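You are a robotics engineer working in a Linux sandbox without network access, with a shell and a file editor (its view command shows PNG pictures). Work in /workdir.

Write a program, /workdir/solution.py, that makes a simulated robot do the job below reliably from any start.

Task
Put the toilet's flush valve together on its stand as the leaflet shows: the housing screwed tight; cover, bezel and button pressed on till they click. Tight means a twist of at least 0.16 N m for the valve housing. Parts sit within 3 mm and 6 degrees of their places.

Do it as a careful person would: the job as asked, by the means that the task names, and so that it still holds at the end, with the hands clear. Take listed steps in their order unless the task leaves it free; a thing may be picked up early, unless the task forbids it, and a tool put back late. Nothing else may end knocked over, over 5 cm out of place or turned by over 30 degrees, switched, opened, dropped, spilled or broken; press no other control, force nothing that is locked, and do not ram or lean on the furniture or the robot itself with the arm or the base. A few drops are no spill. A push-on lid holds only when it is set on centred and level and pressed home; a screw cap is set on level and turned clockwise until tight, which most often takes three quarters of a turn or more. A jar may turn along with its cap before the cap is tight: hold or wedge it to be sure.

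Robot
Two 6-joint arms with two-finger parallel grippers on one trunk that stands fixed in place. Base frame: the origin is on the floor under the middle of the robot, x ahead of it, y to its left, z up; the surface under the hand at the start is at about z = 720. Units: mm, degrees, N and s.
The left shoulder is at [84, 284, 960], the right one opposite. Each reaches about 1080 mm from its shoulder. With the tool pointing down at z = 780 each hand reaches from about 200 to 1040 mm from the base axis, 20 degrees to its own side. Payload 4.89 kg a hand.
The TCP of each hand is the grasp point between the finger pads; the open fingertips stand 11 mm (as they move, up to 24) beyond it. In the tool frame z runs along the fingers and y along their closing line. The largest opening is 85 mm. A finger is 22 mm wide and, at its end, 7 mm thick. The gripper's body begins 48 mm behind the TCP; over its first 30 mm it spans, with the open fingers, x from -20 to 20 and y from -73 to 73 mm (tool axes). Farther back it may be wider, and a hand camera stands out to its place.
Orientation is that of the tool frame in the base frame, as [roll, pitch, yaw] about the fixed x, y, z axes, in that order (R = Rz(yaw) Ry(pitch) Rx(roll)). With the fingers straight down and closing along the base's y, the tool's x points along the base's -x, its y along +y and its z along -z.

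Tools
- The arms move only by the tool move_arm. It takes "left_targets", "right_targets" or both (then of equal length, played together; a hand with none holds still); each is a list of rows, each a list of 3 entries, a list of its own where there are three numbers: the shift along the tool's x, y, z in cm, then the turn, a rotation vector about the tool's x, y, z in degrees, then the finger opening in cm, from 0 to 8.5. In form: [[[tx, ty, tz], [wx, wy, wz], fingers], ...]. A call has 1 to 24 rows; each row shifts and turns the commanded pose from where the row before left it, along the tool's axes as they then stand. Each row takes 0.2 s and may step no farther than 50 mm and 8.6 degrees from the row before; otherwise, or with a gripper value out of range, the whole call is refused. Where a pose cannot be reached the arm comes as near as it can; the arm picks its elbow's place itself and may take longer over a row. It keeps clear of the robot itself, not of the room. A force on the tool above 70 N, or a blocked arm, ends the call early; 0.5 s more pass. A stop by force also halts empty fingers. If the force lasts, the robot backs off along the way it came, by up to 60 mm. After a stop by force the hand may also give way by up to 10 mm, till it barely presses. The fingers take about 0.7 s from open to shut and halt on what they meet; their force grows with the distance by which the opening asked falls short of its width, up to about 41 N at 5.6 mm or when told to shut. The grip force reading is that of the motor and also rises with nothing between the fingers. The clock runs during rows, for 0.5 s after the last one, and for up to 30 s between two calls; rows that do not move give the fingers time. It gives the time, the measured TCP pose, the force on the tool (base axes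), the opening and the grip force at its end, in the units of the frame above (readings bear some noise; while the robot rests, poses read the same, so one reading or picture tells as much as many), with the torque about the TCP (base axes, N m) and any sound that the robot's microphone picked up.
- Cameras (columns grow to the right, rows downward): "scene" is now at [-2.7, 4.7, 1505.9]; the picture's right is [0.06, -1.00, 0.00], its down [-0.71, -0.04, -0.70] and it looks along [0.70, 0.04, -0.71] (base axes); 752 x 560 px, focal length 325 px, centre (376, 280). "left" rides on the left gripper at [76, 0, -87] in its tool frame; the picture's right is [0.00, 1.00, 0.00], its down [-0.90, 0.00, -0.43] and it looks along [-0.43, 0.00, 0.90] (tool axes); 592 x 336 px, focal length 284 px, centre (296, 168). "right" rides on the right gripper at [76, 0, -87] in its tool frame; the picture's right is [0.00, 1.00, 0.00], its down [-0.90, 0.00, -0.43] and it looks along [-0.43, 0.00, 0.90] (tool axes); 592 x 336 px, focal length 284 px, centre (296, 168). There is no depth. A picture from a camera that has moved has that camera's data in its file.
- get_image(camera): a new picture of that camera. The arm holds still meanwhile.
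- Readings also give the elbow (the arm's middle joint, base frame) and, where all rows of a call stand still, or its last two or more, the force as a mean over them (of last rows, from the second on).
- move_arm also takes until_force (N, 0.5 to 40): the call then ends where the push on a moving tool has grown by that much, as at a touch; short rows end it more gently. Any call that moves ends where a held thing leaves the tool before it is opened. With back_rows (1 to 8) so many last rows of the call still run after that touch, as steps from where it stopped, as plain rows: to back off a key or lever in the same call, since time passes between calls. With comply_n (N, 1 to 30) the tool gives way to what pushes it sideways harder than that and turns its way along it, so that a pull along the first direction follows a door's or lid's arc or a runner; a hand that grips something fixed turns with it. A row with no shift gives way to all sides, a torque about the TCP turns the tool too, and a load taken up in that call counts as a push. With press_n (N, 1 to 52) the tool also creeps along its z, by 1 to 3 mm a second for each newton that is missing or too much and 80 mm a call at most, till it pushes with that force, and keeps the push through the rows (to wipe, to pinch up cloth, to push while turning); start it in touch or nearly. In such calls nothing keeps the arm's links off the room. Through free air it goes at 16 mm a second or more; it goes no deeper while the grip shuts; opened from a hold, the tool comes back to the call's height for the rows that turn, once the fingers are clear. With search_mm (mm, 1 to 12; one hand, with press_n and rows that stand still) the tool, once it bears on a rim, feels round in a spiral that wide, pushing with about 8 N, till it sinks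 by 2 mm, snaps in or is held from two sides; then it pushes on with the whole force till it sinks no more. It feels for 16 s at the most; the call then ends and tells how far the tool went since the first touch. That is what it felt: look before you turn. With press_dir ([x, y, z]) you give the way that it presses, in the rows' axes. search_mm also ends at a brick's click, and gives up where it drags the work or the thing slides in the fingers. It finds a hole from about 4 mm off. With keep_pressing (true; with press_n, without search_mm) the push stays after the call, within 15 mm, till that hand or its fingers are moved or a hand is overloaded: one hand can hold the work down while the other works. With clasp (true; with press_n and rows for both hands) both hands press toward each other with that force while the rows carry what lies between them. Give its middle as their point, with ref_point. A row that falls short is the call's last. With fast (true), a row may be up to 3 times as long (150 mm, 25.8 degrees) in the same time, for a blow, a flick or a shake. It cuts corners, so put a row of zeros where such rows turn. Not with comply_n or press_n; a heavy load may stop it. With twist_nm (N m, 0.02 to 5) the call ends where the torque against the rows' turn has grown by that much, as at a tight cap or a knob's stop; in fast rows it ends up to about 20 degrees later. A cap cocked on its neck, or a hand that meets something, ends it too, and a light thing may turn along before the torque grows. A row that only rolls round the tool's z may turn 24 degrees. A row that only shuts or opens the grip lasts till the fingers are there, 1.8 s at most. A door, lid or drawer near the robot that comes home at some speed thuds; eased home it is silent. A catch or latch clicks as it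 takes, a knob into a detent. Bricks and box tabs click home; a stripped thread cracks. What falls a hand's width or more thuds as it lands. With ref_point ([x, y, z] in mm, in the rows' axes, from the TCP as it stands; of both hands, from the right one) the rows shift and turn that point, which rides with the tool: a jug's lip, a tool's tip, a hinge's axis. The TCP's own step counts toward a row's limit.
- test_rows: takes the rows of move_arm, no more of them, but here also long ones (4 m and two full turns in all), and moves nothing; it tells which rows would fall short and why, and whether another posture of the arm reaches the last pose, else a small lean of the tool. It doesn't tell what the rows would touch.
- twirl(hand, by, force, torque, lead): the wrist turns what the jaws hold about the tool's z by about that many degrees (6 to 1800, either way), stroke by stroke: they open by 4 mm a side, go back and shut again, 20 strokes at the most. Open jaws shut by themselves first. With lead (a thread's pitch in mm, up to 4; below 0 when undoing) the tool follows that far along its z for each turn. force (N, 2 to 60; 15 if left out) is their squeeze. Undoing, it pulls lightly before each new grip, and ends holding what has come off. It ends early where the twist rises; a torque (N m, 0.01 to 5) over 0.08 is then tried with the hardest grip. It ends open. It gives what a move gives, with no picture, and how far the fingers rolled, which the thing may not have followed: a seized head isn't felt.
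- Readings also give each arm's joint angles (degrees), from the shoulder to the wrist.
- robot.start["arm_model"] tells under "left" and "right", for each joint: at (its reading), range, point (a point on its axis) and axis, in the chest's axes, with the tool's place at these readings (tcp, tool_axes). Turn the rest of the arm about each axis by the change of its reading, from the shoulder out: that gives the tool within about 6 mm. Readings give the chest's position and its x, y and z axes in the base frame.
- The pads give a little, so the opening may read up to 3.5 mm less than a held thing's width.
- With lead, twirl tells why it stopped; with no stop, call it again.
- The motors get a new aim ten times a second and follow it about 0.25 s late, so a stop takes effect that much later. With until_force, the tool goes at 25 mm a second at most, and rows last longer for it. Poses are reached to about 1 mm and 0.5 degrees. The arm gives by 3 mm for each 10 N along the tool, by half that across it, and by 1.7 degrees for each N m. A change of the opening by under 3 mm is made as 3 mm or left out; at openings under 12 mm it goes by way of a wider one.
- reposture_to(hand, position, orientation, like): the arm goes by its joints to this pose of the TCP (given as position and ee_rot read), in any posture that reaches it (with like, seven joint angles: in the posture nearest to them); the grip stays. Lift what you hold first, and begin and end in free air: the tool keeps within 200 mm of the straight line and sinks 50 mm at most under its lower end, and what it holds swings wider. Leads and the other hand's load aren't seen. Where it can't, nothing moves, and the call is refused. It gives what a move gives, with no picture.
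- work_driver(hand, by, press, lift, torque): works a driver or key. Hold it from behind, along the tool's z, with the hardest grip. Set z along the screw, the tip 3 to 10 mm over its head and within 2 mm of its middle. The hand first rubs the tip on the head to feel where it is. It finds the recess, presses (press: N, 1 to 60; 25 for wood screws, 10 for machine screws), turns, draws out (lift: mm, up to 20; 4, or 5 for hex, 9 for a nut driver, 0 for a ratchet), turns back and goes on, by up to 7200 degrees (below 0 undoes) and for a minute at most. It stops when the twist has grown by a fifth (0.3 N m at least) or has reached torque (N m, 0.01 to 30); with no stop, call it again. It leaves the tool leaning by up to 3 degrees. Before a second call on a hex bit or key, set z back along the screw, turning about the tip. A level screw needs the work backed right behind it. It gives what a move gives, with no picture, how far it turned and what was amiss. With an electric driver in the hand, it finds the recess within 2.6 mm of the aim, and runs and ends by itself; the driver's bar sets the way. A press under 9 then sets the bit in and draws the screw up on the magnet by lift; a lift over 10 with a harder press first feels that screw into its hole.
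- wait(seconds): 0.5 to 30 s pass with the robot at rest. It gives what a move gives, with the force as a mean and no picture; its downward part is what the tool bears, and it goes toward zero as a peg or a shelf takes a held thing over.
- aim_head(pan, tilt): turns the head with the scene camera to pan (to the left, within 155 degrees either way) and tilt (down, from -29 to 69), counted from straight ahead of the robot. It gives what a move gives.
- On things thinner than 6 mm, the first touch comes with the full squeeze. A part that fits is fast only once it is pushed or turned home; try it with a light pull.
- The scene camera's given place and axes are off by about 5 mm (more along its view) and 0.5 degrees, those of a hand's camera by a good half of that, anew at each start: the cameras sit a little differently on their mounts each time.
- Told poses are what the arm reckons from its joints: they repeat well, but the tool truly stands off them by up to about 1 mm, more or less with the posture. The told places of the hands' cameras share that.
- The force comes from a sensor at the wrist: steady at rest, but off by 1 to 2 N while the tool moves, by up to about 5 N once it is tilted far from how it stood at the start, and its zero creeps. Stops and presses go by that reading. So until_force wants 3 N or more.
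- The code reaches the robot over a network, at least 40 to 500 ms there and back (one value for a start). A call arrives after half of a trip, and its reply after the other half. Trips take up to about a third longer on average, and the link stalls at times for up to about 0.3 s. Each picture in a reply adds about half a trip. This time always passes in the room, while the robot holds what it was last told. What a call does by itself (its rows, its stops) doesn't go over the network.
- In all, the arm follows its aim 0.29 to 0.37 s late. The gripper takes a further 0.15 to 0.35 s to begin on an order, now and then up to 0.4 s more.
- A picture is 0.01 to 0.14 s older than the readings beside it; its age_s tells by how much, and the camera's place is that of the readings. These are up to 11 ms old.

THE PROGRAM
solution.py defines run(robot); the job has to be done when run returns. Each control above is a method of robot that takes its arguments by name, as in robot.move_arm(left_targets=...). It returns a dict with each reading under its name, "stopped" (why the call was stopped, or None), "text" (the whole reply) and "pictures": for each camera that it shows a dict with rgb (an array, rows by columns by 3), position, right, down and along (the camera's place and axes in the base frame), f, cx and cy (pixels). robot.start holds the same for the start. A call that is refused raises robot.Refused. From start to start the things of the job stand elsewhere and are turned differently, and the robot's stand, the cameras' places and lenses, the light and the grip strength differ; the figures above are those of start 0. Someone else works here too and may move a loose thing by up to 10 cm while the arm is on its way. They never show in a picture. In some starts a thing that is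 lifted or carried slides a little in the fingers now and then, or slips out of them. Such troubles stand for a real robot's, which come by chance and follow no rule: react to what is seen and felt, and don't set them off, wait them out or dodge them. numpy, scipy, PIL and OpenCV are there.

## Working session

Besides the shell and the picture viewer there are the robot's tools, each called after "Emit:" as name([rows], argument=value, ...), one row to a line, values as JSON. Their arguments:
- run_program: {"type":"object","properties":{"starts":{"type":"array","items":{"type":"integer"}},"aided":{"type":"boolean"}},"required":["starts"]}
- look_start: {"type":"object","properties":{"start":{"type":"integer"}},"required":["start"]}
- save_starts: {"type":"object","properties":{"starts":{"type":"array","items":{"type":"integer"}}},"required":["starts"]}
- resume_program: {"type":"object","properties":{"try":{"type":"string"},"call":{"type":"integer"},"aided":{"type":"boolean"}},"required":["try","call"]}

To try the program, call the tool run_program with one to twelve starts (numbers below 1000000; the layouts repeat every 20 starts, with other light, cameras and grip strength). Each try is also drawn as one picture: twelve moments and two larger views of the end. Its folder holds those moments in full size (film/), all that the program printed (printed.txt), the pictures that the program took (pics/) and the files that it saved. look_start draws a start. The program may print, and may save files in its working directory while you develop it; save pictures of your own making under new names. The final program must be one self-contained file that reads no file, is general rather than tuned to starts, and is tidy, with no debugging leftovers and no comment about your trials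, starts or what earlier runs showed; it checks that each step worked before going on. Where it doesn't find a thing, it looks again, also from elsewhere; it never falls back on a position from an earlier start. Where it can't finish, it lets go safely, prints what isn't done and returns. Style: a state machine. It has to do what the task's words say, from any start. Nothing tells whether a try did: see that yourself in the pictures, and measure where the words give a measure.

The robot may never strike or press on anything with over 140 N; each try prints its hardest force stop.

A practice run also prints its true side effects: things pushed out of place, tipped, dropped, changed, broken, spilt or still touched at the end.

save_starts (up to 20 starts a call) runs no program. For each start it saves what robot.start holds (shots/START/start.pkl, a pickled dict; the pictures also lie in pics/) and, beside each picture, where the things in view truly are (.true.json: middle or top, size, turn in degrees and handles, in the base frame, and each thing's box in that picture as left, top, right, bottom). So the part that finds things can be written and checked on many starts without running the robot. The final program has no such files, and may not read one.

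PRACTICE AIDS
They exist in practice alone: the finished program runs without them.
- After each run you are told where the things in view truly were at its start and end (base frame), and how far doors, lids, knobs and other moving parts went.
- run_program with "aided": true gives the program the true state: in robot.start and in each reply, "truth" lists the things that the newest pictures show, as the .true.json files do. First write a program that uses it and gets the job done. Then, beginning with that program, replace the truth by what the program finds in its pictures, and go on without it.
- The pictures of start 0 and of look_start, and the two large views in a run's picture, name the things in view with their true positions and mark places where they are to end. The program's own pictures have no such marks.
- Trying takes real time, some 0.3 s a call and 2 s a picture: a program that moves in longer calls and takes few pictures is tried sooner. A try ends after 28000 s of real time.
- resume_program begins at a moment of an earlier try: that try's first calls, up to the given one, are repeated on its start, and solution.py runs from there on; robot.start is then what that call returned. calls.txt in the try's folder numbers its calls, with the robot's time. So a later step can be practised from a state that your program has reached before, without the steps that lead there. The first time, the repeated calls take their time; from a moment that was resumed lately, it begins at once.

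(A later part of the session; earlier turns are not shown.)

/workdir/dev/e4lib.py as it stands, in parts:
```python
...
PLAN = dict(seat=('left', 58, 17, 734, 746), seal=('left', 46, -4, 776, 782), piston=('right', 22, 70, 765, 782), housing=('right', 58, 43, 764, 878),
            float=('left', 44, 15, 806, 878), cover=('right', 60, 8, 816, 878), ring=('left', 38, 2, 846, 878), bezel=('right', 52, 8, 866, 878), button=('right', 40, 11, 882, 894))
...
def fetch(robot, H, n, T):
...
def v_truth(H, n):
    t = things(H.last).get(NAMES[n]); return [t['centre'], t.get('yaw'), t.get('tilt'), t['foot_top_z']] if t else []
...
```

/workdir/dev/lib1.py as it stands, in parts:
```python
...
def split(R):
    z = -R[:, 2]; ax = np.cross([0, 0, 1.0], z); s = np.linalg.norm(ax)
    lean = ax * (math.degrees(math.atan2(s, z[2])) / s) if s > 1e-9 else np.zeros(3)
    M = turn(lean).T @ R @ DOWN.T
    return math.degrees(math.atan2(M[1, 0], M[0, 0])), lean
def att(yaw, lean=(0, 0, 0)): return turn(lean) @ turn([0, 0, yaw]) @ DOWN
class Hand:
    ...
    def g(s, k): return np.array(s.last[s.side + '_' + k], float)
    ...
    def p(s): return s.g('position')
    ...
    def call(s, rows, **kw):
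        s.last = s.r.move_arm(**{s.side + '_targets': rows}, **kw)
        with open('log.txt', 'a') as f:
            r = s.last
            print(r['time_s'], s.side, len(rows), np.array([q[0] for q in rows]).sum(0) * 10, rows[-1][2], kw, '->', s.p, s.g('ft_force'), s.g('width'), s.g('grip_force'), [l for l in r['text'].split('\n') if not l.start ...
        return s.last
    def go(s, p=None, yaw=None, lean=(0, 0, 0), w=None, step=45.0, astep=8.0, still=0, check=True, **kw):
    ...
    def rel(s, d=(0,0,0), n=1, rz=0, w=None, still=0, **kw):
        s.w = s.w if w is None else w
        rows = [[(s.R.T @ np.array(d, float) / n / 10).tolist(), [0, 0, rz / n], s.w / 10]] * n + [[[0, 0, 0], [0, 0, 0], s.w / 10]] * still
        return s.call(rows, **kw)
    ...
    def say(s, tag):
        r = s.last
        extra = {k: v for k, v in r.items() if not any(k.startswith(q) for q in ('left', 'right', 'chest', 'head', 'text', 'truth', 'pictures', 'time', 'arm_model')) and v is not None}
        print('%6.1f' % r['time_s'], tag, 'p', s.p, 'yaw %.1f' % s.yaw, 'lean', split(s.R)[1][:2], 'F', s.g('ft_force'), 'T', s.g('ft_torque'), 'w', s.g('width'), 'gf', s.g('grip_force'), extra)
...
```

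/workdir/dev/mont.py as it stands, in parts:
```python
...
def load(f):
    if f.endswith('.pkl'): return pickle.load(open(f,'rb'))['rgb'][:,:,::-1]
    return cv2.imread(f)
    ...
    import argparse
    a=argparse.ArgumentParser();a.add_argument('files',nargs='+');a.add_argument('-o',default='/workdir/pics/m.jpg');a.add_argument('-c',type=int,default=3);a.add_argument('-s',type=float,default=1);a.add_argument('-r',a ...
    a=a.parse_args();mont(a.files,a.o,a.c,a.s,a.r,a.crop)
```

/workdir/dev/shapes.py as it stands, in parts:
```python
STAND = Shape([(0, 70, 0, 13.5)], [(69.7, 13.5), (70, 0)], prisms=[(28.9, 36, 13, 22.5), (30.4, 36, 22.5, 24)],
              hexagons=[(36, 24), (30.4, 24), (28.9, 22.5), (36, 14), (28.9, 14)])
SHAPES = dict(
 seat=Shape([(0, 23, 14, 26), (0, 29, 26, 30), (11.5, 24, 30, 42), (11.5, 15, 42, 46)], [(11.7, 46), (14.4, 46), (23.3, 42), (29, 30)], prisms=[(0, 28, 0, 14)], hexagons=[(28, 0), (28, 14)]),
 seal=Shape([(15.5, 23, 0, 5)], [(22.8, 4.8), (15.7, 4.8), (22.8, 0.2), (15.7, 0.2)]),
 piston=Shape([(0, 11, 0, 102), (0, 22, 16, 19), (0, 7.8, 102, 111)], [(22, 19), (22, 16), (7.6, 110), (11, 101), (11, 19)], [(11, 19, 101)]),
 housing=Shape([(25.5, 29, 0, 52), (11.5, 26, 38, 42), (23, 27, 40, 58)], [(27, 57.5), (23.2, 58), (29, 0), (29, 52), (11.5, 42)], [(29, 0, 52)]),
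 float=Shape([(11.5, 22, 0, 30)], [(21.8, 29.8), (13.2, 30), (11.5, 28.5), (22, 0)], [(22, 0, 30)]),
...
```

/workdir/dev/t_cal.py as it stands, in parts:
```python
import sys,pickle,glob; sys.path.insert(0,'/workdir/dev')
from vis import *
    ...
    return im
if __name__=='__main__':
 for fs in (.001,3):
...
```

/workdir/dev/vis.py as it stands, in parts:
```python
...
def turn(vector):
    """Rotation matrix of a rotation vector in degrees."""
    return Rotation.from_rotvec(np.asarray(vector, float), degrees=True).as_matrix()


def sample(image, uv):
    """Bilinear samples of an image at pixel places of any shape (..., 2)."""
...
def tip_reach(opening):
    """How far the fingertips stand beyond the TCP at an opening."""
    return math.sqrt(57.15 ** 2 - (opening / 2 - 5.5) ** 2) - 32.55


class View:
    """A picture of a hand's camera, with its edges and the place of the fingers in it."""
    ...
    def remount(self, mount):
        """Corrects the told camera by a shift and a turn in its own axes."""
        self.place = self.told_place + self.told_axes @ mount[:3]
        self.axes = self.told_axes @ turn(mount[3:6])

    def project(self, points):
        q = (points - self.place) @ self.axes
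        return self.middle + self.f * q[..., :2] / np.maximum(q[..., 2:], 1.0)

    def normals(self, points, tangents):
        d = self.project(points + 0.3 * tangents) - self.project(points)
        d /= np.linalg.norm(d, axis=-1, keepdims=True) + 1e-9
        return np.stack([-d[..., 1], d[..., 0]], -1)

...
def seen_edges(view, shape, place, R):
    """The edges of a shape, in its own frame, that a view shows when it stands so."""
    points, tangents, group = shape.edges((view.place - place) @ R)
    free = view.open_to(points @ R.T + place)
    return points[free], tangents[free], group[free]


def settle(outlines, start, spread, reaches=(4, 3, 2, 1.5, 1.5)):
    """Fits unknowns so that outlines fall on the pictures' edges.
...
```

View /workdir/runs/016_start5/film.png

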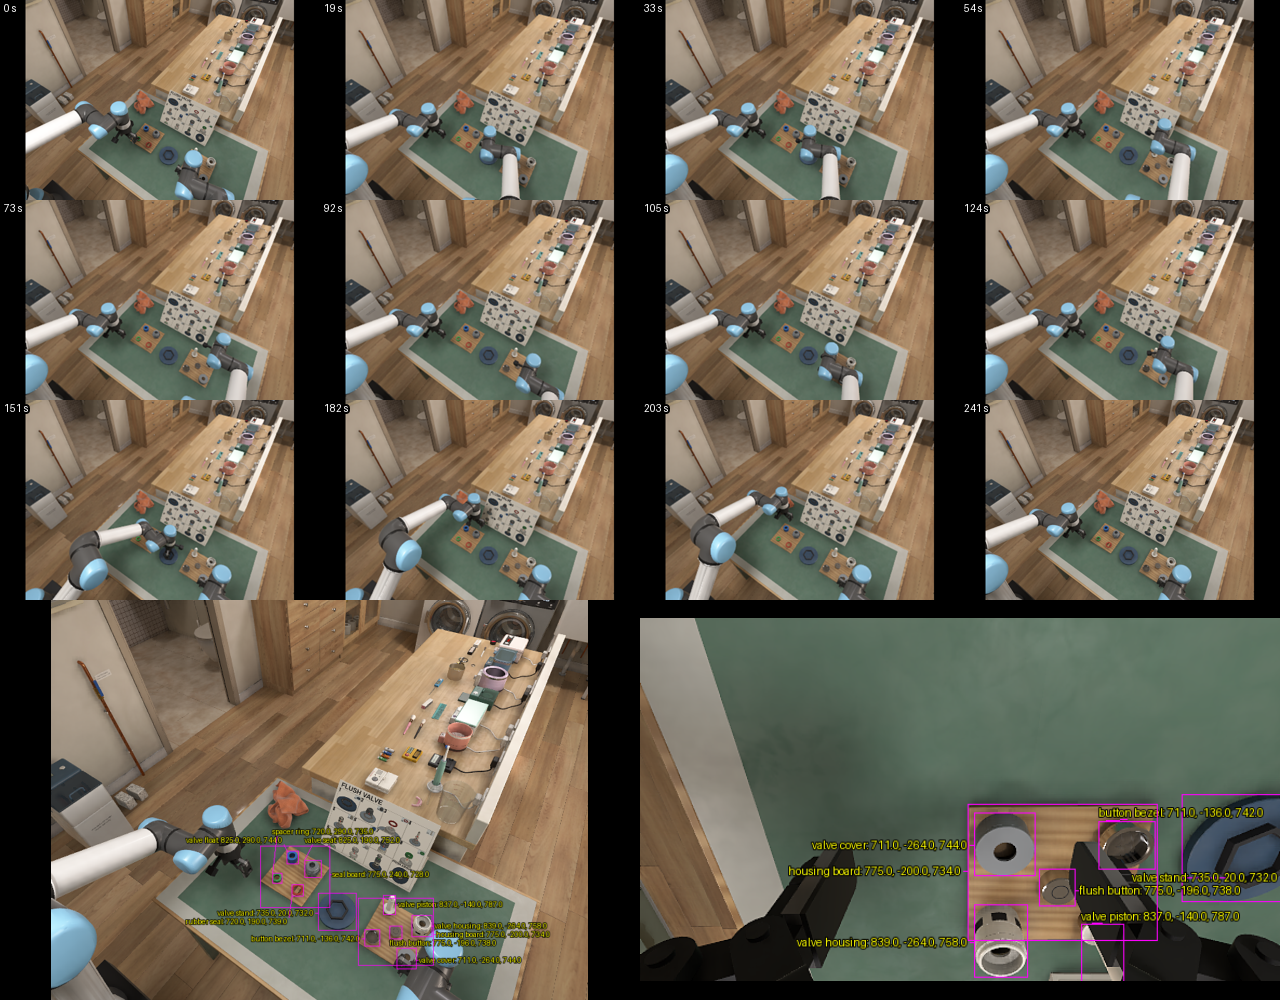

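```bash
cd /workdir; cat > dev/t_rz.py <<'EOF'
import sys,pickle,glob; sys.path.insert(0,'/workdir/dev')
exec(open('/workdir/dev/vis.py').read()); exec(open('/workdir/dev/shapes.py').read())
np.set_printoptions(precision=2,suppress=True,linewidth=200)
def V(f,m=np.zeros(6)):
    P=pickle.load(open(f,'rb')); return View(P,P['tcp'],P['R'],P['width'],m)
def cal(files,p0,yaw=0,x0=None):
    views=[V(f) for f in files]; p0=np.array(p0,float); E=[seen_edges(v,STAND,p0,turn([0,0,yaw])) for v in views]
    def o(x):
        R=turn([0,0,yaw+x[2]])
        for v in views: v.remount(x[3:])
        return [(v,p@R.T+p0+[x[0],x[1],0],t@R.T) for v,(p,t,g) in zip(views,E)]
    x,sh=settle(o,np.zeros(9),[5,5,5,3,3,6,.5,.5,.5],(12,10,8,6,4,3,2,1.5,1.5)); print(x,sh); return x[3:]
M={}
for side in('left','right'):
    M[5,side]=cal(sorted(glob.glob(f'/workdir/runs/016_start5/c_{side}_*.pkl')),[735,20,720])
M[0,'left']=np.array([-0.974,-0.461,3.582,0.248,-0.105,-0.023]); M[0,'right']=np.array([-2.337,0.843,-8.701,0.405,0.077,0.094])
OFF=dict(seat=(90,170,729),seal=(-15,170,737),float=(90,270,729),ring=(-15,270,729),piston=(102,-160,732),housing=(104,-284,729),cover=(-24,-284,729),bezel=(-24,-156,729),button=(40,-216,729))
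DATA={}
for n in OFF:
    DATA[n]=[]
    for st,S in((5,(735,20,0)),(0,(685,120,0))):
        side='left' if OFF[n][1]>0 else 'right'
        views=[V(f,M[st,side]) for f in sorted(glob.glob(f'/workdir/runs/016_start{st}/m_{n}_*.pkl'))]
        p0=np.add(S,OFF[n]).astype(float); E=[seen_edges(v,SHAPES[n],p0,np.eye(3)) for v in views]
        x,s=settle(lambda x:[(v,p+p0+[x[0],x[1],0],t) for v,(p,t,g) in zip(views,E)],np.zeros(2),[5,5]); print(n,st,x,s)
        DATA[n].append((views,p0+[x[0],x[1],0]))
if __name__=='__main__':
    tiles=[]
    for n in OFF:
        H=SHAPES[n].height
        rs=np.arange(3,34,.2); zs=np.arange(-3,H+4,.2)
        if n=='piston': zs=np.r_[np.arange(8,28,.2),np.arange(90,115,.2)]
        a=np.linspace(0,2*np.pi,48,endpoint=False)
        acc=np.zeros((len(zs),len(rs))); k=0
        for views,p0 in DATA[n]:
            for v in views:
                P=np.stack(np.broadcast_arrays(rs[None,:,None]*np.cos(a),rs[None,:,None]*np.sin(a),zs[:,None,None]),-1)+p0
                T=np.c_[-np.sin(a),np.cos(a),0*a]; uv=v.project(P); N=v.normals(P,T)
                def across(o):
                    du,dv=sample(v.du,uv+o*N),sample(v.dv,uv+o*N); return np.linalg.norm(du*N[...,:1]+dv*N[...,1:],axis=-1)
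                c=across(0); e=np.clip(2*c-across(1)-across(-1),0,None)/(c+5*v.grain)
                acc+=e.mean(-1); k+=1
        im=cv2.applyColorMap((np.clip(acc/k/0.45,0,1)*255).astype(np.uint8)[::-1],cv2.COLORMAP_INFERNO); im=cv2.resize(im,None,fx=2.5,fy=2.5)
        for r in range(5,34,5): cv2.putText(im,str(r),(int((r-3)*12.5)-5,im.shape[0]-3),0,.4,(255,255,255)); 
        for i,z in enumerate(zs):
            if abs(z/5-round(z/5))<.01: cv2.putText(im,'%d'%round(z),(0,int((len(zs)-i)*2.5)+3),0,.4,(255,255,255))
        for r,z in SHAPES[n].circles:
            i=np.abs(zs-z).argmin(); cv2.circle(im,(int((r-3)*12.5+1),int((len(zs)-i-.5)*2.5)),7,(0,255,0),1)
        cv2.putText(im,n,(40,14),0,.6,(255,255,0)); tiles.append(im)
        from scipy import ndimage
        A=acc/k; pk=(ndimage.maximum_filter(A,7)==A)&(A>.14); print(n,[(round(rs[j],1),round(zs[i],1),round(A[i,j],2)) for i,j in zip(*np.nonzero(pk))].__repr__().replace('np.float64',''))
    W=np.zeros((1320,5*390,3),np.uint8)
    for k,(t,(x,y)) in enumerate(zip(tiles,[(0,0),(0,700),(1,0),(1,700),(2,0),(3,0),(2,700),(4,0),(4,700)])): W[y:y+t.shape[0],x*390:x*390+t.shape[1]]=t
    cv2.imwrite('/workdir/pics/m.jpg',W)
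EOF
python3 dev/t_rz.py
```

```text
[ 0.41  0.3  -0.02 -2.18  1.72  4.03  0.   -0.28  0.05] 0.8086897945436173
[-0.56 -0.71 -0.13 -1.32  2.63  0.17 -0.24  0.14  0.2 ] 0.866576819407008
seat 5 [0.43 0.11] 0.6487730061349694
seat 0 [-0.25  0.12] 0.7396946564885496
seal 5 [0.52 0.28] 0.8571428571428571
seal 0 [-0.2   0.03] 0.8538922155688623
float 5 [0.55 0.41] 0.8681564245810056
float 0 [-0.22  0.4 ] 0.8871508379888268
ring 5 [0.52 0.45] 0.773696682464455
ring 0 [-0.15  0.32] 0.8137603795966786
piston 5 [-0.71 -0.57] 0.8117647058823529
piston 0 [ 0.03 -0.6 ] 0.7419668938656281
housing 5 [-0.57 -0.58] 0.7552581261950286
housing 0 [ 0.14 -0.54] 0.7332490518331226
cover 5 [-0.57 -0.59] 0.921612541993281
cover 0 [ 0.37 -0.67] 0.93007769145394
bezel 5 [-0.63 -0.49] 0.64715860899067
bezel 0 [ 0.41 -0.62] 0.6871270247229326
button 5 [-0.53 -0.57] 0.8035043804755945
button 0 [-0.03 -0.39] 0.7847309136420526
seat [((9.4), (-0.4), (0.14)), ((7.6), (1.2), (0.14)), ((21.4), (10.4), (0.14)), ((24.2), (14.2), (0.14)), ((18.4), (15.6), (0.14)), ((17.6), (16.6), (0.15)), ((3.2), (19.8), (0.15)), ((12.6), (24.2), (0.15)), ((11.2), (27.0), (0.18)), ((27.4), (27.2), (0.15)), ((29.4), (27.6), (0.2)), ((10.8), (27.8), (0.18)), ((29.0), (29.6), (0.2)), ((3.0), (30.2), (0.17)), ((25.2), (30.4), (0.19)), ((9.2), (30.6), (0.16)), ((28.6), (31.2), (0.21)), ((4.2), (31.6), (0.16)), ((8.2), (32.0), (0.15)), ((9.8), (32.0), (0.16)), ((7.0), (33.6), (0.17)), ((25.8), (34.0), (0.19)), ((9.4), (34.2), (0.15)), ((6.0), (35.2), (0.16)), ((10.0), (35.2), (0.16)), ((22.8), (35.4), (0.14)), ((8.8), (36.4), (0.16)), ((10.6), (36.4), (0.16)), ((23.4), (37.0), (0.15)), ((25.4), (37.2), (0.19)), ((27.0), (37.6), (0.16)), ((11.6), (38.2), (0.16)), ((9.0), (40.2), (0.15)), ((13.0), (40.4), (0.17)), ((11.2), (40.8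), (0.16)), ((25.0), (40.8), (0.31)), ((9.6), (41.6), (0.16)), ((13.8), (42.2), (0.21)), ((15.0), (42.2), (0.27)), ((23.6), (42.4), (0.31)), ((11.0), (43.4), (0.18)), ((12.6), (43.6), (0.18)), ((14.4), (43.8), (0.27)), ((12.0), (46.4), (0.41)), ((14.0), (46.4), (0.36)), ((13.0), (48.0), (0.21)), ((11.4), (49.6), (0.14)), ((14.0), (49.6), (0.18)), ((12.6), (49.8), (0.15))]
seal [((21.4), (-3.0), (0.15)), ((22.0), (-1.4), (0.16)), ((7.0), (-0.2), (0.16)), ((23.0), (0.4), (0.19)), ((15.0), (2.2), (0.29)), ((23.8), (3.4), (0.27)), ((15.8), (4.2), (0.34)), ((22.6), (5.0), (0.34)), ((16.2), (5.6), (0.26)), ((13.8), (6.8), (0.18))]
float [((22.0), (0.2), (0.18)), ((22.2), (1.0), (0.18)), ((11.4), (2.2), (0.15)), ((3.8), (14.4), (0.14)), ((11.6), (28.6), (0.47)), ((21.6), (30.0), (0.27)), ((13.2), (30.2), (0.33)), ((8.4), (33.2), (0.14))]
ring [((12.4), (-0.8), (0.17)), ((19.0), (1.0), (0.19)), ((11.4), (1.2), (0.19)), ((10.8), (2.4), (0.18)), ((15.8), (5.2), (0.14)), ((16.4), (7.0), (0.14)), ((14.0), (7.4), (0.15)), ((11.4), (11.0), (0.43)), ((18.4), (11.8), (0.28)), ((12.4), (12.4), (0.32)), ((9.0), (14.6), (0.15)), ((8.4), (15.4), (0.15))]
piston [((22.8), (9.2), (0.22)), ((20.4), (9.8), (0.16)), ((22.6), (11.8), (0.21)), ((22.2), (18.4), (0.46)), ((10.6), (18.6), (0.2)), ((19.6), (19.0), (0.16)), ((10.8), (19.4), (0.2)), ((11.4), (21.2), (0.19)), ((4.0), (90.0), (0.18)), ((3.0), (90.8), (0.17)), ((11.4), (91.2), (0.15)), ((6.8), (91.4), (0.16)), ((5.4), (93.0), (0.18)), ((6.6), (94.8), (0.17)), ((7.6), (96.2), (0.18)), ((9.4), (97.0), (0.24)), ((11.0), (99.8), (0.4)), ((9.6), (100.8), (0.3)), ((8.2), (101.6), (0.22)), ((10.2), (102.2), (0.29)), ((12.4), (102.8), (0.17)), ((11.2), (104.4), (0.23)), ((8.2), (105.8), (0.15)), ((10.2), (105.8), (0.23)), ((8.0), (109.4), (0.43)),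 ((6.2), (111.4), (0.39))]
housing [((28.2), (-3.0), (0.21)), ((8.2), (-2.8), (0.14)), ((11.8), (-2.6), (0.14)), ((24.4), (-1.6), (0.15)), ((27.0), (-1.2), (0.15)), ((25.8), (1.0), (0.18)), ((29.4), (1.0), (0.23)), ((10.6), (1.2), (0.16)), ((22.0), (1.6), (0.15)), ((29.6), (2.2), (0.22)), ((22.4), (2.8), (0.15)), ((23.4), (5.4), (0.16)), ((7.6), (5.8), (0.15)), ((27.0), (6.2), (0.17)), ((27.4), (7.0), (0.17)), ((6.2), (7.8), (0.15)), ((6.2), (8.8), (0.15)), ((21.2), (9.2), (0.16)), ((30.4), (11.0), (0.16)), ((5.0), (11.2), (0.16)), ((20.0), (11.4), (0.17)), ((3.8), (13.4), (0.17)), ((18.8), (13.4), (0.17)), ((29.2), (14.0), (0.25)), ((18.0), (15.0), (0.16)), ((29.6), (16.2), (0.25)), ((26.6), (17.2), (0.15)), ((16.4), (17.4), (0.16)), ((15.6), (19.0), (0.15)), ((28.4), (19.0), (0.16)), ((11.4), (20.0), (0.14)), ((27.6), (20.0), (0.16)), ((14.0), (21.6), (0.15)), ((30.0), (21.8), (0.16)), ((31.2), (21.8), (0.17)), ((22.4), (23.4), (0.15)), ((30.2), (23.4), (0.17)), ((12.8), (23.8), (0.15)), ((31.8), (24.2), (0.14)), ((8.2), (24.6), (0.16)), ((21.6), (25.0), (0.15)), ((19.4), (25.4), (0.15)), ((32.4), (26.0), (0.14)), ((9.2), (26.2), (0.16)), ((23.4), (26.2), (0.15)), ((29.2), (26.4), (0.29)), ((20.2), (27.2), (0.16)), ((22.4), (27.4), (0.15)), ((10.2), (28.0), (0.16)), ((4.2), (28.6), (0.14)), ((19.4), (28.6), (0.16)), ((15.2), (29.4), (0.14)), ((21.0), (29.6), (0.18)), ((33.6), (29.8), (0.16)), ((18.0), (30.6), (0.16)), ((20.2), (31.0), (0.17)), ((5.8), (32.0), (0.14)), ((24.2), (32.2), (0.14)), ((29.4), (32.2), (0.19)), ((22.0), (32.4), (0.15)), ((16.6), (32.6), (0.16)), ((25.4), (32.6), (0.14)), ((18.8), (33.0), (0.14)), ((31.2), (33.0), (0.2)), ((7.0), (33.8), (0.17)), ((15.4), (34.4), (0.16)), ((17.4), (35.0), (0.16)), ((23.2), (35.2), (0.18)), ((26.4), (35.2), (0.16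)), ((29.4), (35.2), (0.2)), ((31.8), (35.2), (0.17)), ((13.0), (35.4), (0.16)), ((7.8), (35.6), (0.15)), ((22.0), (36.0), (0.15)), ((30.6), (36.8), (0.15)), ((13.8), (37.0), (0.19)), ((16.2), (37.0), (0.15)), ((25.8), (37.0), (0.17)), ((32.2), (37.0), (0.14)), ((27.4), (38.0), (0.21)), ((29.4), (38.2), (0.17)), ((11.0), (38.4), (0.16)), ((24.6), (39.0), (0.22)), ((14.8), (39.2), (0.15)), ((26.6), (39.2), (0.22)), ((33.4), (40.0), (0.14)), ((9.8), (40.2), (0.18)), ((29.6), (40.6), (0.17)), ((25.4), (41.0), (0.22)), ((27.4), (41.2), (0.19)), ((22.0), (41.8), (0.17)), ((11.0), (42.0), (0.38)), ((26.0), (43.0), (0.18)), ((21.4), (43.8), (0.16)), ((23.2), (44.0), (0.32)), ((25.2), (44.2), (0.17)), ((29.6), (44.2), (0.24)), ((11.6), (44.4), (0.49)), ((28.4), (44.4), (0.19)), ((21.0), (47.6), (0.2)), ((27.8), (47.8), (0.25)), ((25.0), (48.2), (0.16)), ((26.8), (48.4), (0.22)), ((19.6), (49.6), (0.19)), ((31.6), (50.4), (0.17)), ((29.2), (51.2), (0.49)), ((30.8), (51.4), (0.18)), ((20.4), (51.8), (0.18)), ((28.0), (51.8), (0.32)), ((22.8), (52.2), (0.17)), ((26.8), (53.2), (0.29)), ((28.6), (53.6), (0.42)), ((21.6), (54.0), (0.2)), ((30.2), (54.6), (0.17)), ((25.8), (55.0), (0.28)), ((26.4), (57.0), (0.42)), ((28.4), (57.6), (0.15)), ((23.0), (58.2), (0.6)), ((25.4), (58.4), (0.43)), ((23.6), (60.0), (0.3)), ((27.8), (61.0), (0.15)), ((20.4), (61.8), (0.2))]
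cover [((30.2), (1.2), (0.22)), ((30.4), (24.6), (0.19)), ((29.8), (25.8), (0.15)), ((30.8), (26.0), (0.18)), ((9.6), (26.2), (0.14)), ((11.4), (27.2), (0.3)), ((31.4), (27.8), (0.21)), ((29.8), (29.8), (0.36)), ((11.6), (30.2), (0.54)), ((9.2), (30.6), (0.15)), ((7.0), (33.6), (0.15))]
bezel [((20.2), (-1.6), (0.15)), ((21.0), (0.8), (0.15)), ((24.8), (2.8), (0.17)), ((15.8), (4.6), (0.15)), ((18.2), (4.6), (0.14)), ((23.0), (5.2), (0.19)), ((18.4), (5.6), (0.14)), ((16.4), (6.2), (0.14)), ((17.8), (6.6), (0.14)), ((23.8), (7.2), (0.2)), ((21.8), (7.4), (0.22)), ((20.8), (8.8), (0.21)), ((22.8), (9.4), (0.18)), ((20.6), (10.0), (0.2)), ((22.2), (10.4), (0.17)), ((25.4), (11.8), (0.24)), ((19.0), (12.0), (0.18)), ((23.8), (12.6), (0.19)), ((25.8), (13.2), (0.24)), ((19.6), (13.4), (0.17)), ((18.2), (13.6), (0.15)), ((16.2), (14.0), (0.15)), ((21.2), (14.6), (0.23)), ((20.8), (16.0), (0.24)), ((17.4), (16.2), (0.18)), ((27.0), (16.8), (0.2)), ((28.8), (17.6), (0.16)), ((18.2), (17.8), (0.2)), ((19.8), (17.8), (0.25)), ((22.8), (18.0), (0.19)), ((26.0), (18.0), (0.21)), ((21.6), (18.2), (0.19)), ((22.0), (19.0), (0.19)), ((27.8), (19.0), (0.21)), ((26.8), (20.0), (0.2)), ((19.4), (20.2), (0.23)), ((18.0), (20.4), (0.16)), ((23.0), (21.4), (0.23)), ((29.0), (21.8), (0.18)), ((18.8), (22.2), (0.21)), ((26.6), (22.2), (0.19)), ((24.8), (22.4), (0.19)), ((28.0), (23.0), (0.17)), ((24.0), (23.6), (0.19)), ((20.4), (24.8), (0.45)), ((26.0), (25.4), (0.41)), ((21.8), (26.0), (0.54)), ((25.4), (26.2), (0.41)), ((18.2), (28.2), (0.19)), ((19.0), (29.8), (0.2)), ((22.4), (29.8), (0.24))]
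button [((19.2), (-1.4), (0.23)), ((7.4), (-1.0), (0.15)), ((18.0), (1.0), (0.15)), ((20.0), (1.0), (0.21)), ((3.0), (1.6), (0.18)), ((7.8), (2.4), (0.14)), ((17.0), (3.0), (0.15)), ((3.8), (3.4), (0.18)), ((8.2), (3.4), (0.14)), ((18.6), (3.4), (0.14)), ((20.8), (4.6), (0.17)), ((15.6), (5.2), (0.16)), ((17.6), (5.2), (0.14)), ((3.0), (5.8), (0.15)), ((10.8), (6.2), (0.15)), ((21.4), (6.4), (0.17)), ((3.6), (7.2), (0.16)), ((12.6), (7.2), (0.14)), ((14.8), (7.2), (0.19)), ((16.4), (7.4), (0.16)), ((5.4), (7.6), (0.15)), ((9.6), (7.8), (0.15)), ((12.0), (8.6), (0.14)), ((13.6), (9.2), (0.17)), ((10.4), (9.4), (0.16)), ((4.6), (9.6), (0.15)), ((15.2), (9.6), (0.18)), ((8.8), (10.6), (0.14)), ((12.8), (10.8), (0.17)), ((21.2), (11.0), (0.15)), ((14.2), (11.4), (0.18)), ((23.2), (11.8), (0.14)), ((13.2), (13.2), (0.17)), ((20.0), (13.2), (0.2)), ((6.6), (14.0), (0.2)), ((12.2), (15.2), (0.19)), ((9.4), (17.2), (0.52)), ((20.0), (17.6), (0.38)), ((8.4), (19.0), (0.78)), ((10.0), (19.2), (0.79)), ((18.8), (19.2), (0.39)), ((6.8), (22.8), (0.21)), ((11.4), (22.8), (0.16))]
```

View /workdir/pics/m.jpg

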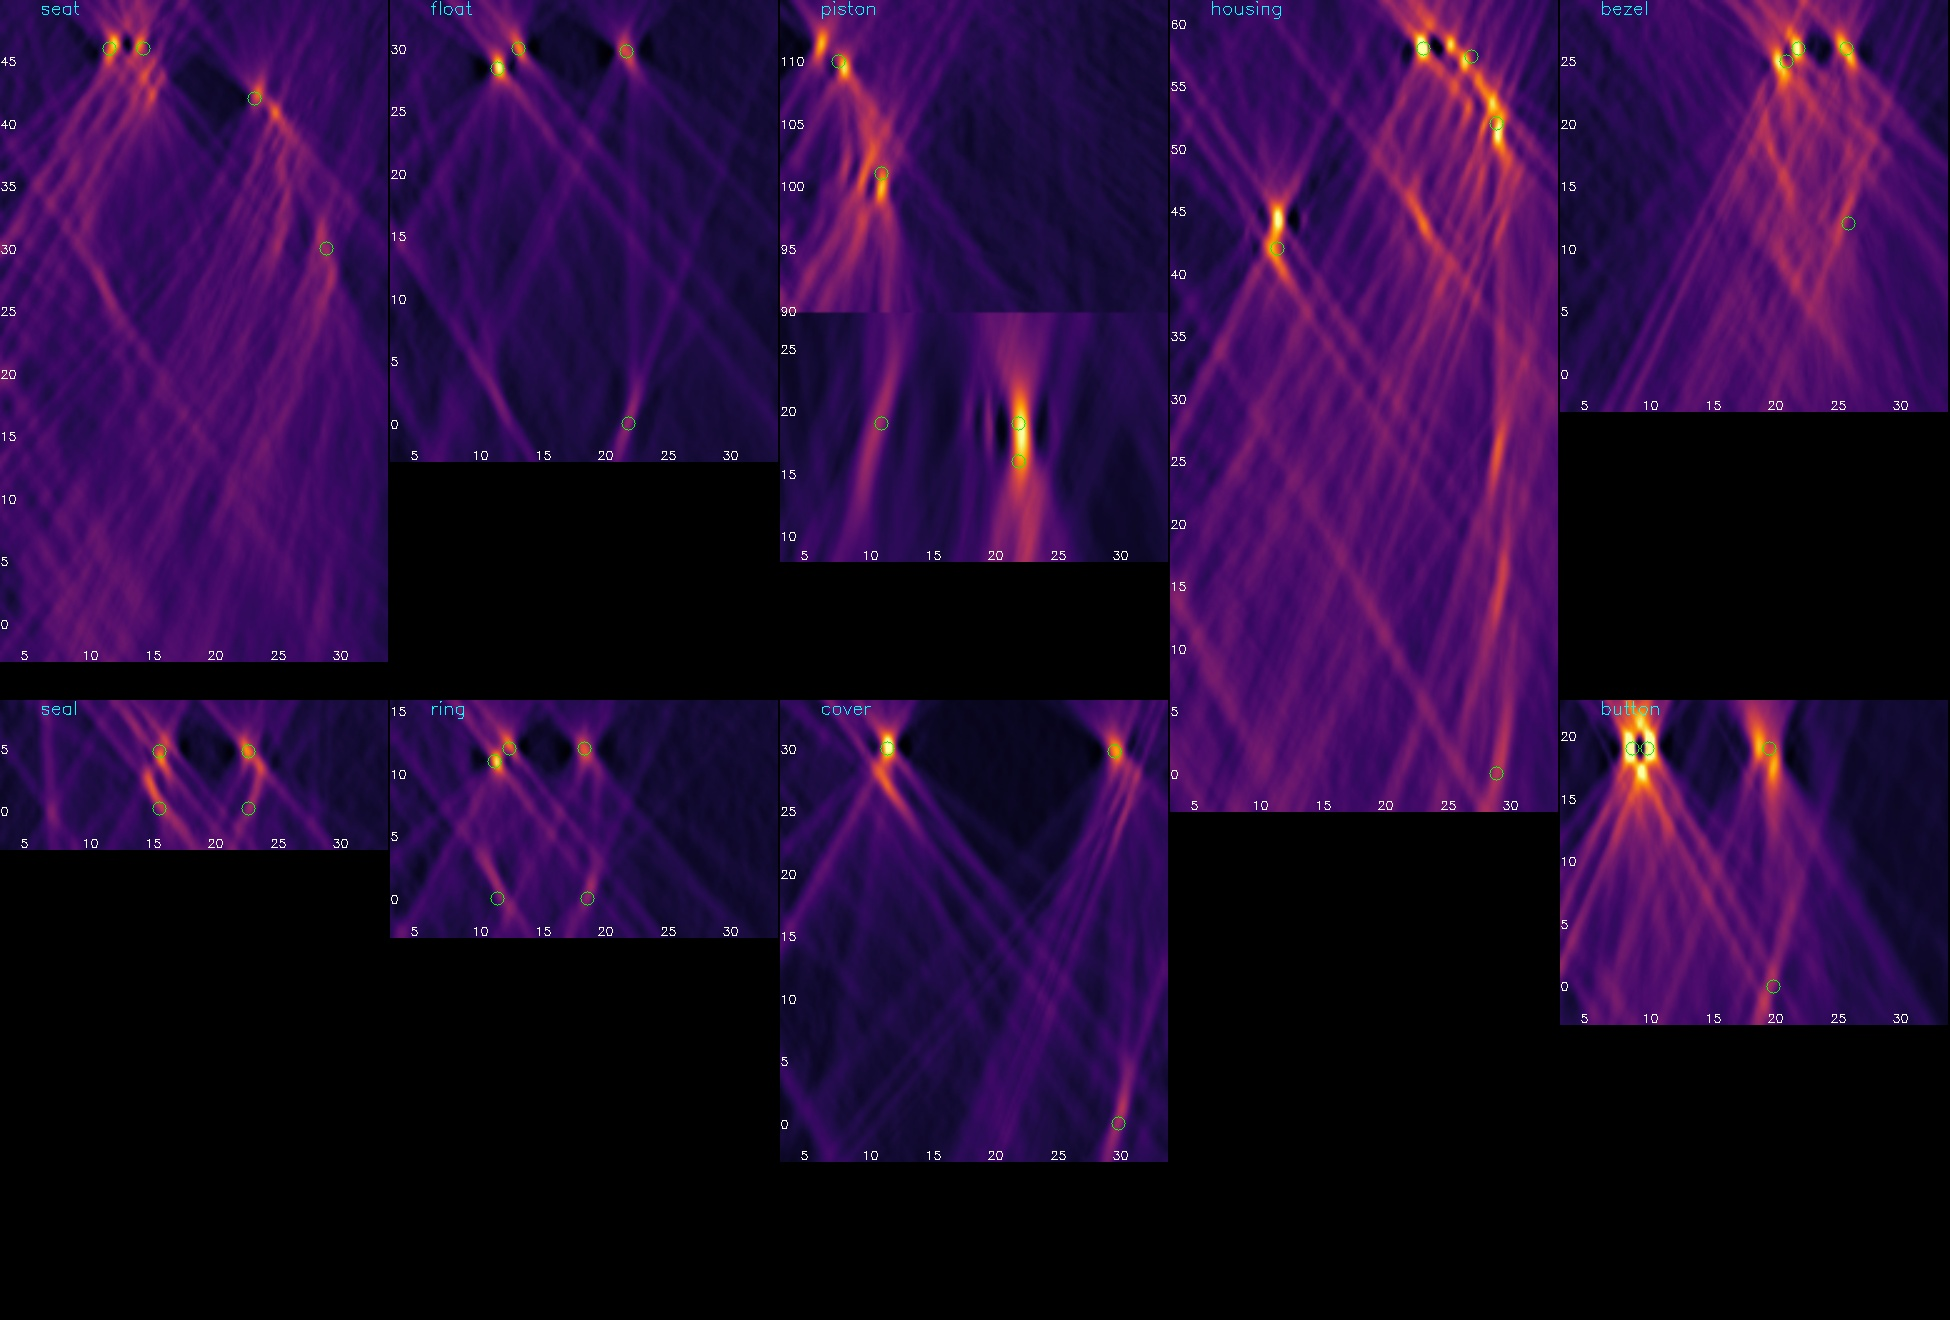

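```bash
cd /workdir; grep -n "" runs/015_start0/calls.txt | sed -n 130,175p | awk '{printf "%s %s %s; ", $2,$3,$4} END {print ""}'; grep -n "" runs/015_start0/calls.txt | sed -n 130,175p | cut -d: -f2 | tr '\n' ';'; grep -n "until_force" runs/015_start0/log.txt | cut -c1-120
```

```text
205.9 s move_arm; 207.8 s move_arm; 208.8 s move_arm; 209.8 s move_arm; 212.2 s move_arm; 213.9 s move_arm; 215.9 s move_arm; 217.4 s move_arm; 217.5 s get_image; 219.1 s move_arm; 221.4 s move_arm; 221.4 s get_image; 223.7 s move_arm; 226.0 s move_arm; 226.1 s get_image; 227.2 s move_arm; 228.3 s move_arm; 233.6 s move_arm; 233.6 s get_image; 235.6 s move_arm; 236.9 s move_arm; 237.0 s get_image; 237.9 s move_arm; 240.4 s move_arm; 241.3 s move_arm; 242.4 s move_arm; 243.9 s move_arm; 243.9 s get_image; 245.5 s move_arm; 247.8 s move_arm; 247.9 s get_image; 250.1 s move_arm; 252.4 s move_arm; 252.4 s get_image; 253.6 s move_arm; 254.7 s move_arm; 255.8 s move_arm; 256.9 s move_arm; 261.9 s move_arm; 262.0 s get_image; 263.9 s move_arm; 265.8 s move_arm; 267.7 s move_arm; 269.6 s move_arm; 271.5 s move_arm; 273.4 s move_arm; 
130 205.9 s move_arm;131 207.8 s move_arm;132 208.8 s move_arm;133 209.8 s move_arm;134 212.2 s move_arm;135 213.9 s move_arm;136 215.9 s move_arm;137 217.4 s move_arm;138 217.5 s get_image;139 219.1 s move_arm;140 221.4 s move_arm;141 221.4 s get_image;142 223.7 s move_arm;143 226.0 s move_arm;144 226.1 s get_image;145 227.2 s move_arm;146 228.3 s move_arm;147 233.6 s move_arm;148 233.6 s get_image;149 235.6 s move_arm;150 236.9 s move_arm;151 237.0 s get_image;152 237.9 s move_arm;153 240.4 s move_arm;154 241.3 s move_arm;155 242.4 s move_arm;156 243.9 s move_arm;157 243.9 s get_image;158 245.5 s move_arm;159 247.8 s move_arm;160 247.9 s get_image;161 250.1 s move_arm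;162 252.4 s move_arm;163 252.4 s get_image;164 253.6 s move_arm;165 254.7 s move_arm;166 255.8 s move_arm;167 256.9 s move_arm;168 261.9 s move_arm;169 262.0 s get_image;170 263.9 s move_arm;171 265.8 s move_arm;172 267.7 s move_arm;173 269.6 s move_arm;174 271.5 s move_arm;175 273.4 s move_arm;13:233.6 left 24 [ 0.   -0.15 87.  ] 3.6 {'until_force': 6} -> [685.8 120.8 850.7] [-0.3 -0.2  0.6] 44.0 39.5 ["stopped 
29:261.9 right 24 [-0.14  0.14 81.  ] 5.2 {'until_force': 6} -> [685.5 120.  845.1] [0.  0.  1.7] 60.0 40.4 ["stopped in
52:304.8 left 16 [-0.16  0.08 47.  ] 3.0 {'until_force': 6} -> [684.7 120.1 871.4] [ 0.  -0.2  0.8] 38.1 40.1 ["stopped 
65:329.6 right 11 [ 0.05 -0.   31.  ] 4.4 {'until_force': 6} -> [684.6 120.6 899.9] [ 0.2 -0.3  2.1] 52.0 39.8 ["stopped
88:372.6 right 11 [ 0. -0. 32.] 3.2 {'until_force': 6} -> [685.4 119.3 918.4] [ 0.3 -0.1  1.6] 40.0 40.1 ["stopped in ro
```

```bash
cd /workdir; cat > dev/e11.py <<'EOF'
PLAN.update(float=('left', 44, 20, 800, 879), cover=('right', 60, 8, 806, 879), ring=('left', 38, 2, 840, 879), bezel=('right', 52, 13, 856, 879), button=('right', 40, 12, 872, 896))
def still(H, n): return [[[0,0,0],[0,0,0],H.w/10]] * n
def press(H, n, w, ztop):
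    H.rel(w=min(85, PLAN[n][1] + 20), still=1); H.say('open')
    H.rel([0, 0, 45]); H.go([685.4, 119.9, ztop + tip_reach(w) + 8], 0, w=None); H.rel(w=w, still=1); H.say('ready'); print('    ', v_truth(H, n))
    H.rel([0, 0, -14], n=7, until_force=4); H.say('touch'); print('   tip', H.p[2] - tip_reach(float(H.g('width'))), v_truth(H, n))
    for f in (20, 35, 50):
        r = H.call(still(H, 5), press_n=f); H.say('press %d' % f); print('    ', v_truth(H, n), v_truth(H, 'piston'))
    H.last = H.r.wait(seconds=1); H.say('wait')
    H.call(still(H, 3)); H.say('still')
    for k in range(3): H.rel([0, 0, 6]); H.say('up 6')
    H.rel([0, 0, 12]); H.say('up 12')
    H.rel([0, 0, -14], n=7, until_force=4); H.say('touch'); print('   tip', H.p[2] - tip_reach(float(H.g('width'))), v_truth(H, n))
    H.go([685.4, 119.9, 935], 0); H.rel(w=85)
def insert(H, n, off, depth):
    H.rel(off, still=1); H.say('offset'); z0 = H.p[2]
    H.rel([0, 0, -depth], n=min(24, math.ceil(depth / 3)), until_force=6); H.say('touch'); print('    ', v_truth(H, n))
    r = H.call(still(H, 3), press_n=8, search_mm=5); H.say('search'); print('    ', v_truth(H, n)); print([l for l in r['text'].split('\n') if not l.startswith(('left', 'right', 'chest', 'head', 'time'))])
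    H.call(still(H, 3)); H.say('still')
    d = H.p[2] - (z0 - depth)
    H.rel([0, 0, -d], n=min(24, math.ceil(d / 3)), until_force=6); H.say('touch'); print('    ', v_truth(H, n))
def run(robot):
    H = Hand(robot, 'right'); H.mount = np.array([-2.337,0.843,-8.701,0.405,0.077,0.094]); H.stand = np.array([685.4,119.5,720.]); H.w = 52
    T = {'button bezel': dict(centre=[661, -36], foot_top_z=[729]), 'flush button': dict(centre=[725, -96], foot_top_z=[729])}
    insert(H, 'cover', [5, 3, 0], 72)
    press(H, 'cover', 36, 848)
    for n, off, depth, ztop in (('bezel', [-2, 1.5, 0], 22, 894), ('button', [2, -2, 0], 22, 903)):
        hold = fetch(robot, H, n, T); ze = PLAN[n][4]
        H.go([H.p[0], H.p[1], ze + 8 + hold[0][2]], 0); H.go(np.array([H.stand[0], H.stand[1], ze + 4]) - att(0) @ hold[0], 0, still=1)
        insert(H, n, off, depth)
        if n == 'bezel':
            H.rel(w=72, still=1); H.rel([0, 0, 40]); H.rel(w=0, still=1); H.go([685.4, 119.9, 925], 0); H.rel([0, 0, -24], n=8, until_force=4); H.say('floor'); print('   tip', H.p[2] - tip_reach(0))
            for f in (20, 35, 50):
                r = H.call(still(H, 5), press_n=f); H.say('press %d' % f); print('    ', v_truth(H, n), v_truth(H, 'piston'))
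            H.rel([0, 0, 45]); H.say('up 45'); H.go([685.4, 119.9, 935], 0); H.rel(w=85)
        else: press(H, n, 0, ztop)
EOF
cat dev/lib1.py dev/vis.py dev/shapes.py dev/e4lib.py dev/e11.py > solution.py
```

```text
(no output)
```

Emit:
resume_program(try="015_start0", call=167, aided=true)

```text
start 0: the program ran to its end; ended at 415 s after 78 calls; force stops 0; side effects: none; picture: runs/017_start0/film.png
truly, at the start (base frame, mm): valve stand middle [685.0, 120.0, 732.0], turned -90.0 degrees; valve seat middle [775.0, 290.0, 752.0], turned -90.0 degrees; rubber seal middle [670.0, 290.0, 739.0], turned -90.0 degrees; valve piston middle [787.0, -40.0, 787.0], turned -90.0 degrees; valve float middle [775.0, 390.0, 744.0], turned -90.0 degrees; spacer ring middle [670.0, 390.0, 735.0], turned -90.0 degrees; valve housing middle [789.0, -164.0, 758.0], turned -90.0 degrees; valve cover middle [661.0, -164.0, 744.0], turned -90.0 degrees; button bezel middle [661.0, -36.0, 742.0], turned -90.0 degrees; flush button middle [725.0, -96.0, 738.0], turned -90.0 degrees; seal board middle [725.0, 340.0, 728.0], turned -90.0 degrees; housing board middle [725.0, -100.0, 734.0], turned -90.0 degrees
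truly, at the end (base frame, mm): valve stand middle [685.0, 120.0, 732.0], turned -102.0 degrees; valve seat middle [685.0, 121.0, 757.0], turned -102.0 degrees; valve piston middle [686.0, 121.0, 820.0], turned -94.0 degrees; valve float middle [685.0, 121.0, 823.0], turned -86.0 degrees; spacer ring middle [670.0, 390.0, 735.0], turned -90.0 degrees; valve housing middle [685.0, 121.0, 793.0], turned 78.0 degrees; valve cover middle [685.0, 121.0, 831.0], turned -96.0 degrees; button bezel middle [686.0, 121.0, 879.0], turned -97.0 degrees; flush button middle [686.0, 121.0, 892.0], turned -94.0 degrees; seal board middle [725.0, 340.0, 728.0], turned -90.0 degrees; housing board middle [725.0, -100.0, 734.0], turned -90.0 degrees; flush valve leaflet middle [998.0, 147.0, 853.0], turned -91.0 degrees
1.0, 893.0], -94.0, 0, [883.0, 902.0]]
 399.3 touch p [685.  120.3 926. ] yaw -0.2 lean [-0.1  0.2] F [0.6 0.2 1.4] T [-0.01  0.08  0.01] w 0.0 gf 30.9 {'stopped': "stopped in row 7 (right hand): the force on the tool changed by as much as was asked; the commanded pose now lies on the row's line, as far along as the tool got", 'stopped in row 7 (right hand)': "the force on the tool changed by as much as was asked; the commanded pose now lies on the row's line, as far along as the tool got"}
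   tip 901.6652700630477 [[685.0, 121.0, 893.0], -94.0, 0, [883.0, 902.0]]
 401.0 press 20 p [685.3 120.4 925.5] yaw -0.2 lean [ 0.1 -0.1] F [-0.4 -0.7 20.4] T [0.03 0.15 0.02] w 0.0 gf 30.9 {}
     [[685.0, 121.0, 893.0], -94.0, 0, [883.0, 902.0]] [[685.0, 120.0, 820.0], -94.0, 0, [765.0, 876.0]]
 402.7 press 35 p [685.6 120.5 924.1] yaw -0.2 lean [ 0.3 -0.2] F [-1.6 -1.5 34.4] T [-0.04  0.3   0.01] w 0.0 gf 30.6 {'heard': 'snap'}
     [[685.0, 121.0, 891.0], -94.0, 0, [882.0, 901.0]] [[685.0, 121.0, 820.0], -94.0, 0, [765.0, 876.0]]
 404.4 press 50 p [686.2 120.8 924.2] yaw -0.2 lean [ 0.4 -0.3] F [-3.1 -3.3 50.2] T [-0.03  0.46  0.01] w 0.0 gf 30.9 {}
     [[686.0, 122.0, 891.0], -94.0, 0, [882.0, 901.0]] [[686.0, 121.0, 820.0], -94.0, 0, [764.0, 876.0]]
 406.0 wait p [686.4 120.9 924.2] yaw -0.2 lean [ 0.4 -0.4] F [-2.9 -2.8 49.8] T [-0.05  0.41  0.01] w 0.0 gf 30.9 {}
 407.3 still p [686.4 121.  924.2] yaw -0.2 lean [ 0.5 -0.4] F [-2.2 -2.6 49.9] T [-0.04  0.46  0.01] w 0.0 gf 30.5 {}
 408.2 up 6 p [685.9 120.9 924.3] yaw -0.2 lean [ 0.4 -0.5] F [-0.7 -1.4 39.4] T [-0.05  0.37 -0.01] w 0.0 gf 31.3 {}
 409.1 up 6 p [686.1 120.8 924.4] yaw -0.2 lean [ 0.3 -0.4] F [-0.4 -1.4 28.7] T [ 0.03  0.29 -0.01] w 0.0 gf 30.9 {}
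 410.0 up 6 p [686.  120.5 924.5] yaw -0.2 lean [ 0.2 -0.3] F [ 0.2 -0.1 18. ] T [0.02 0.15 0.  ] w 0.0 gf 30.9 {}
 411.1 up 12 p [684.7 120.5 925.9] yaw -0.2 lean [-0.1  0.1] F [ 1.  -0.5  1. ] T [0.08 0.14 0.  ] w 0.0 gf 33.4 {}
 412.4 touch p [685.1 120.4 924.9] yaw -0.2 lean [-0.1  0.1] F [ 0.3 -0.3  1.4] T [0.04 0.07 0.  ] w 0.0 gf 31.3 {'stopped': "stopped in row 4 (right hand): the force on the tool changed by as much as was asked; the commanded pose now lies on the row's line, as far along as the tool got", 'stopped in row 4 (right hand)': "the force on the tool changed by as much as was asked; the commanded pose now lies on the row's line, as far along as the tool got"}
   tip 900.5652700630476 [[686.0, 121.0, 892.0], -94.0, 0, [882.0, 901.0]]
```

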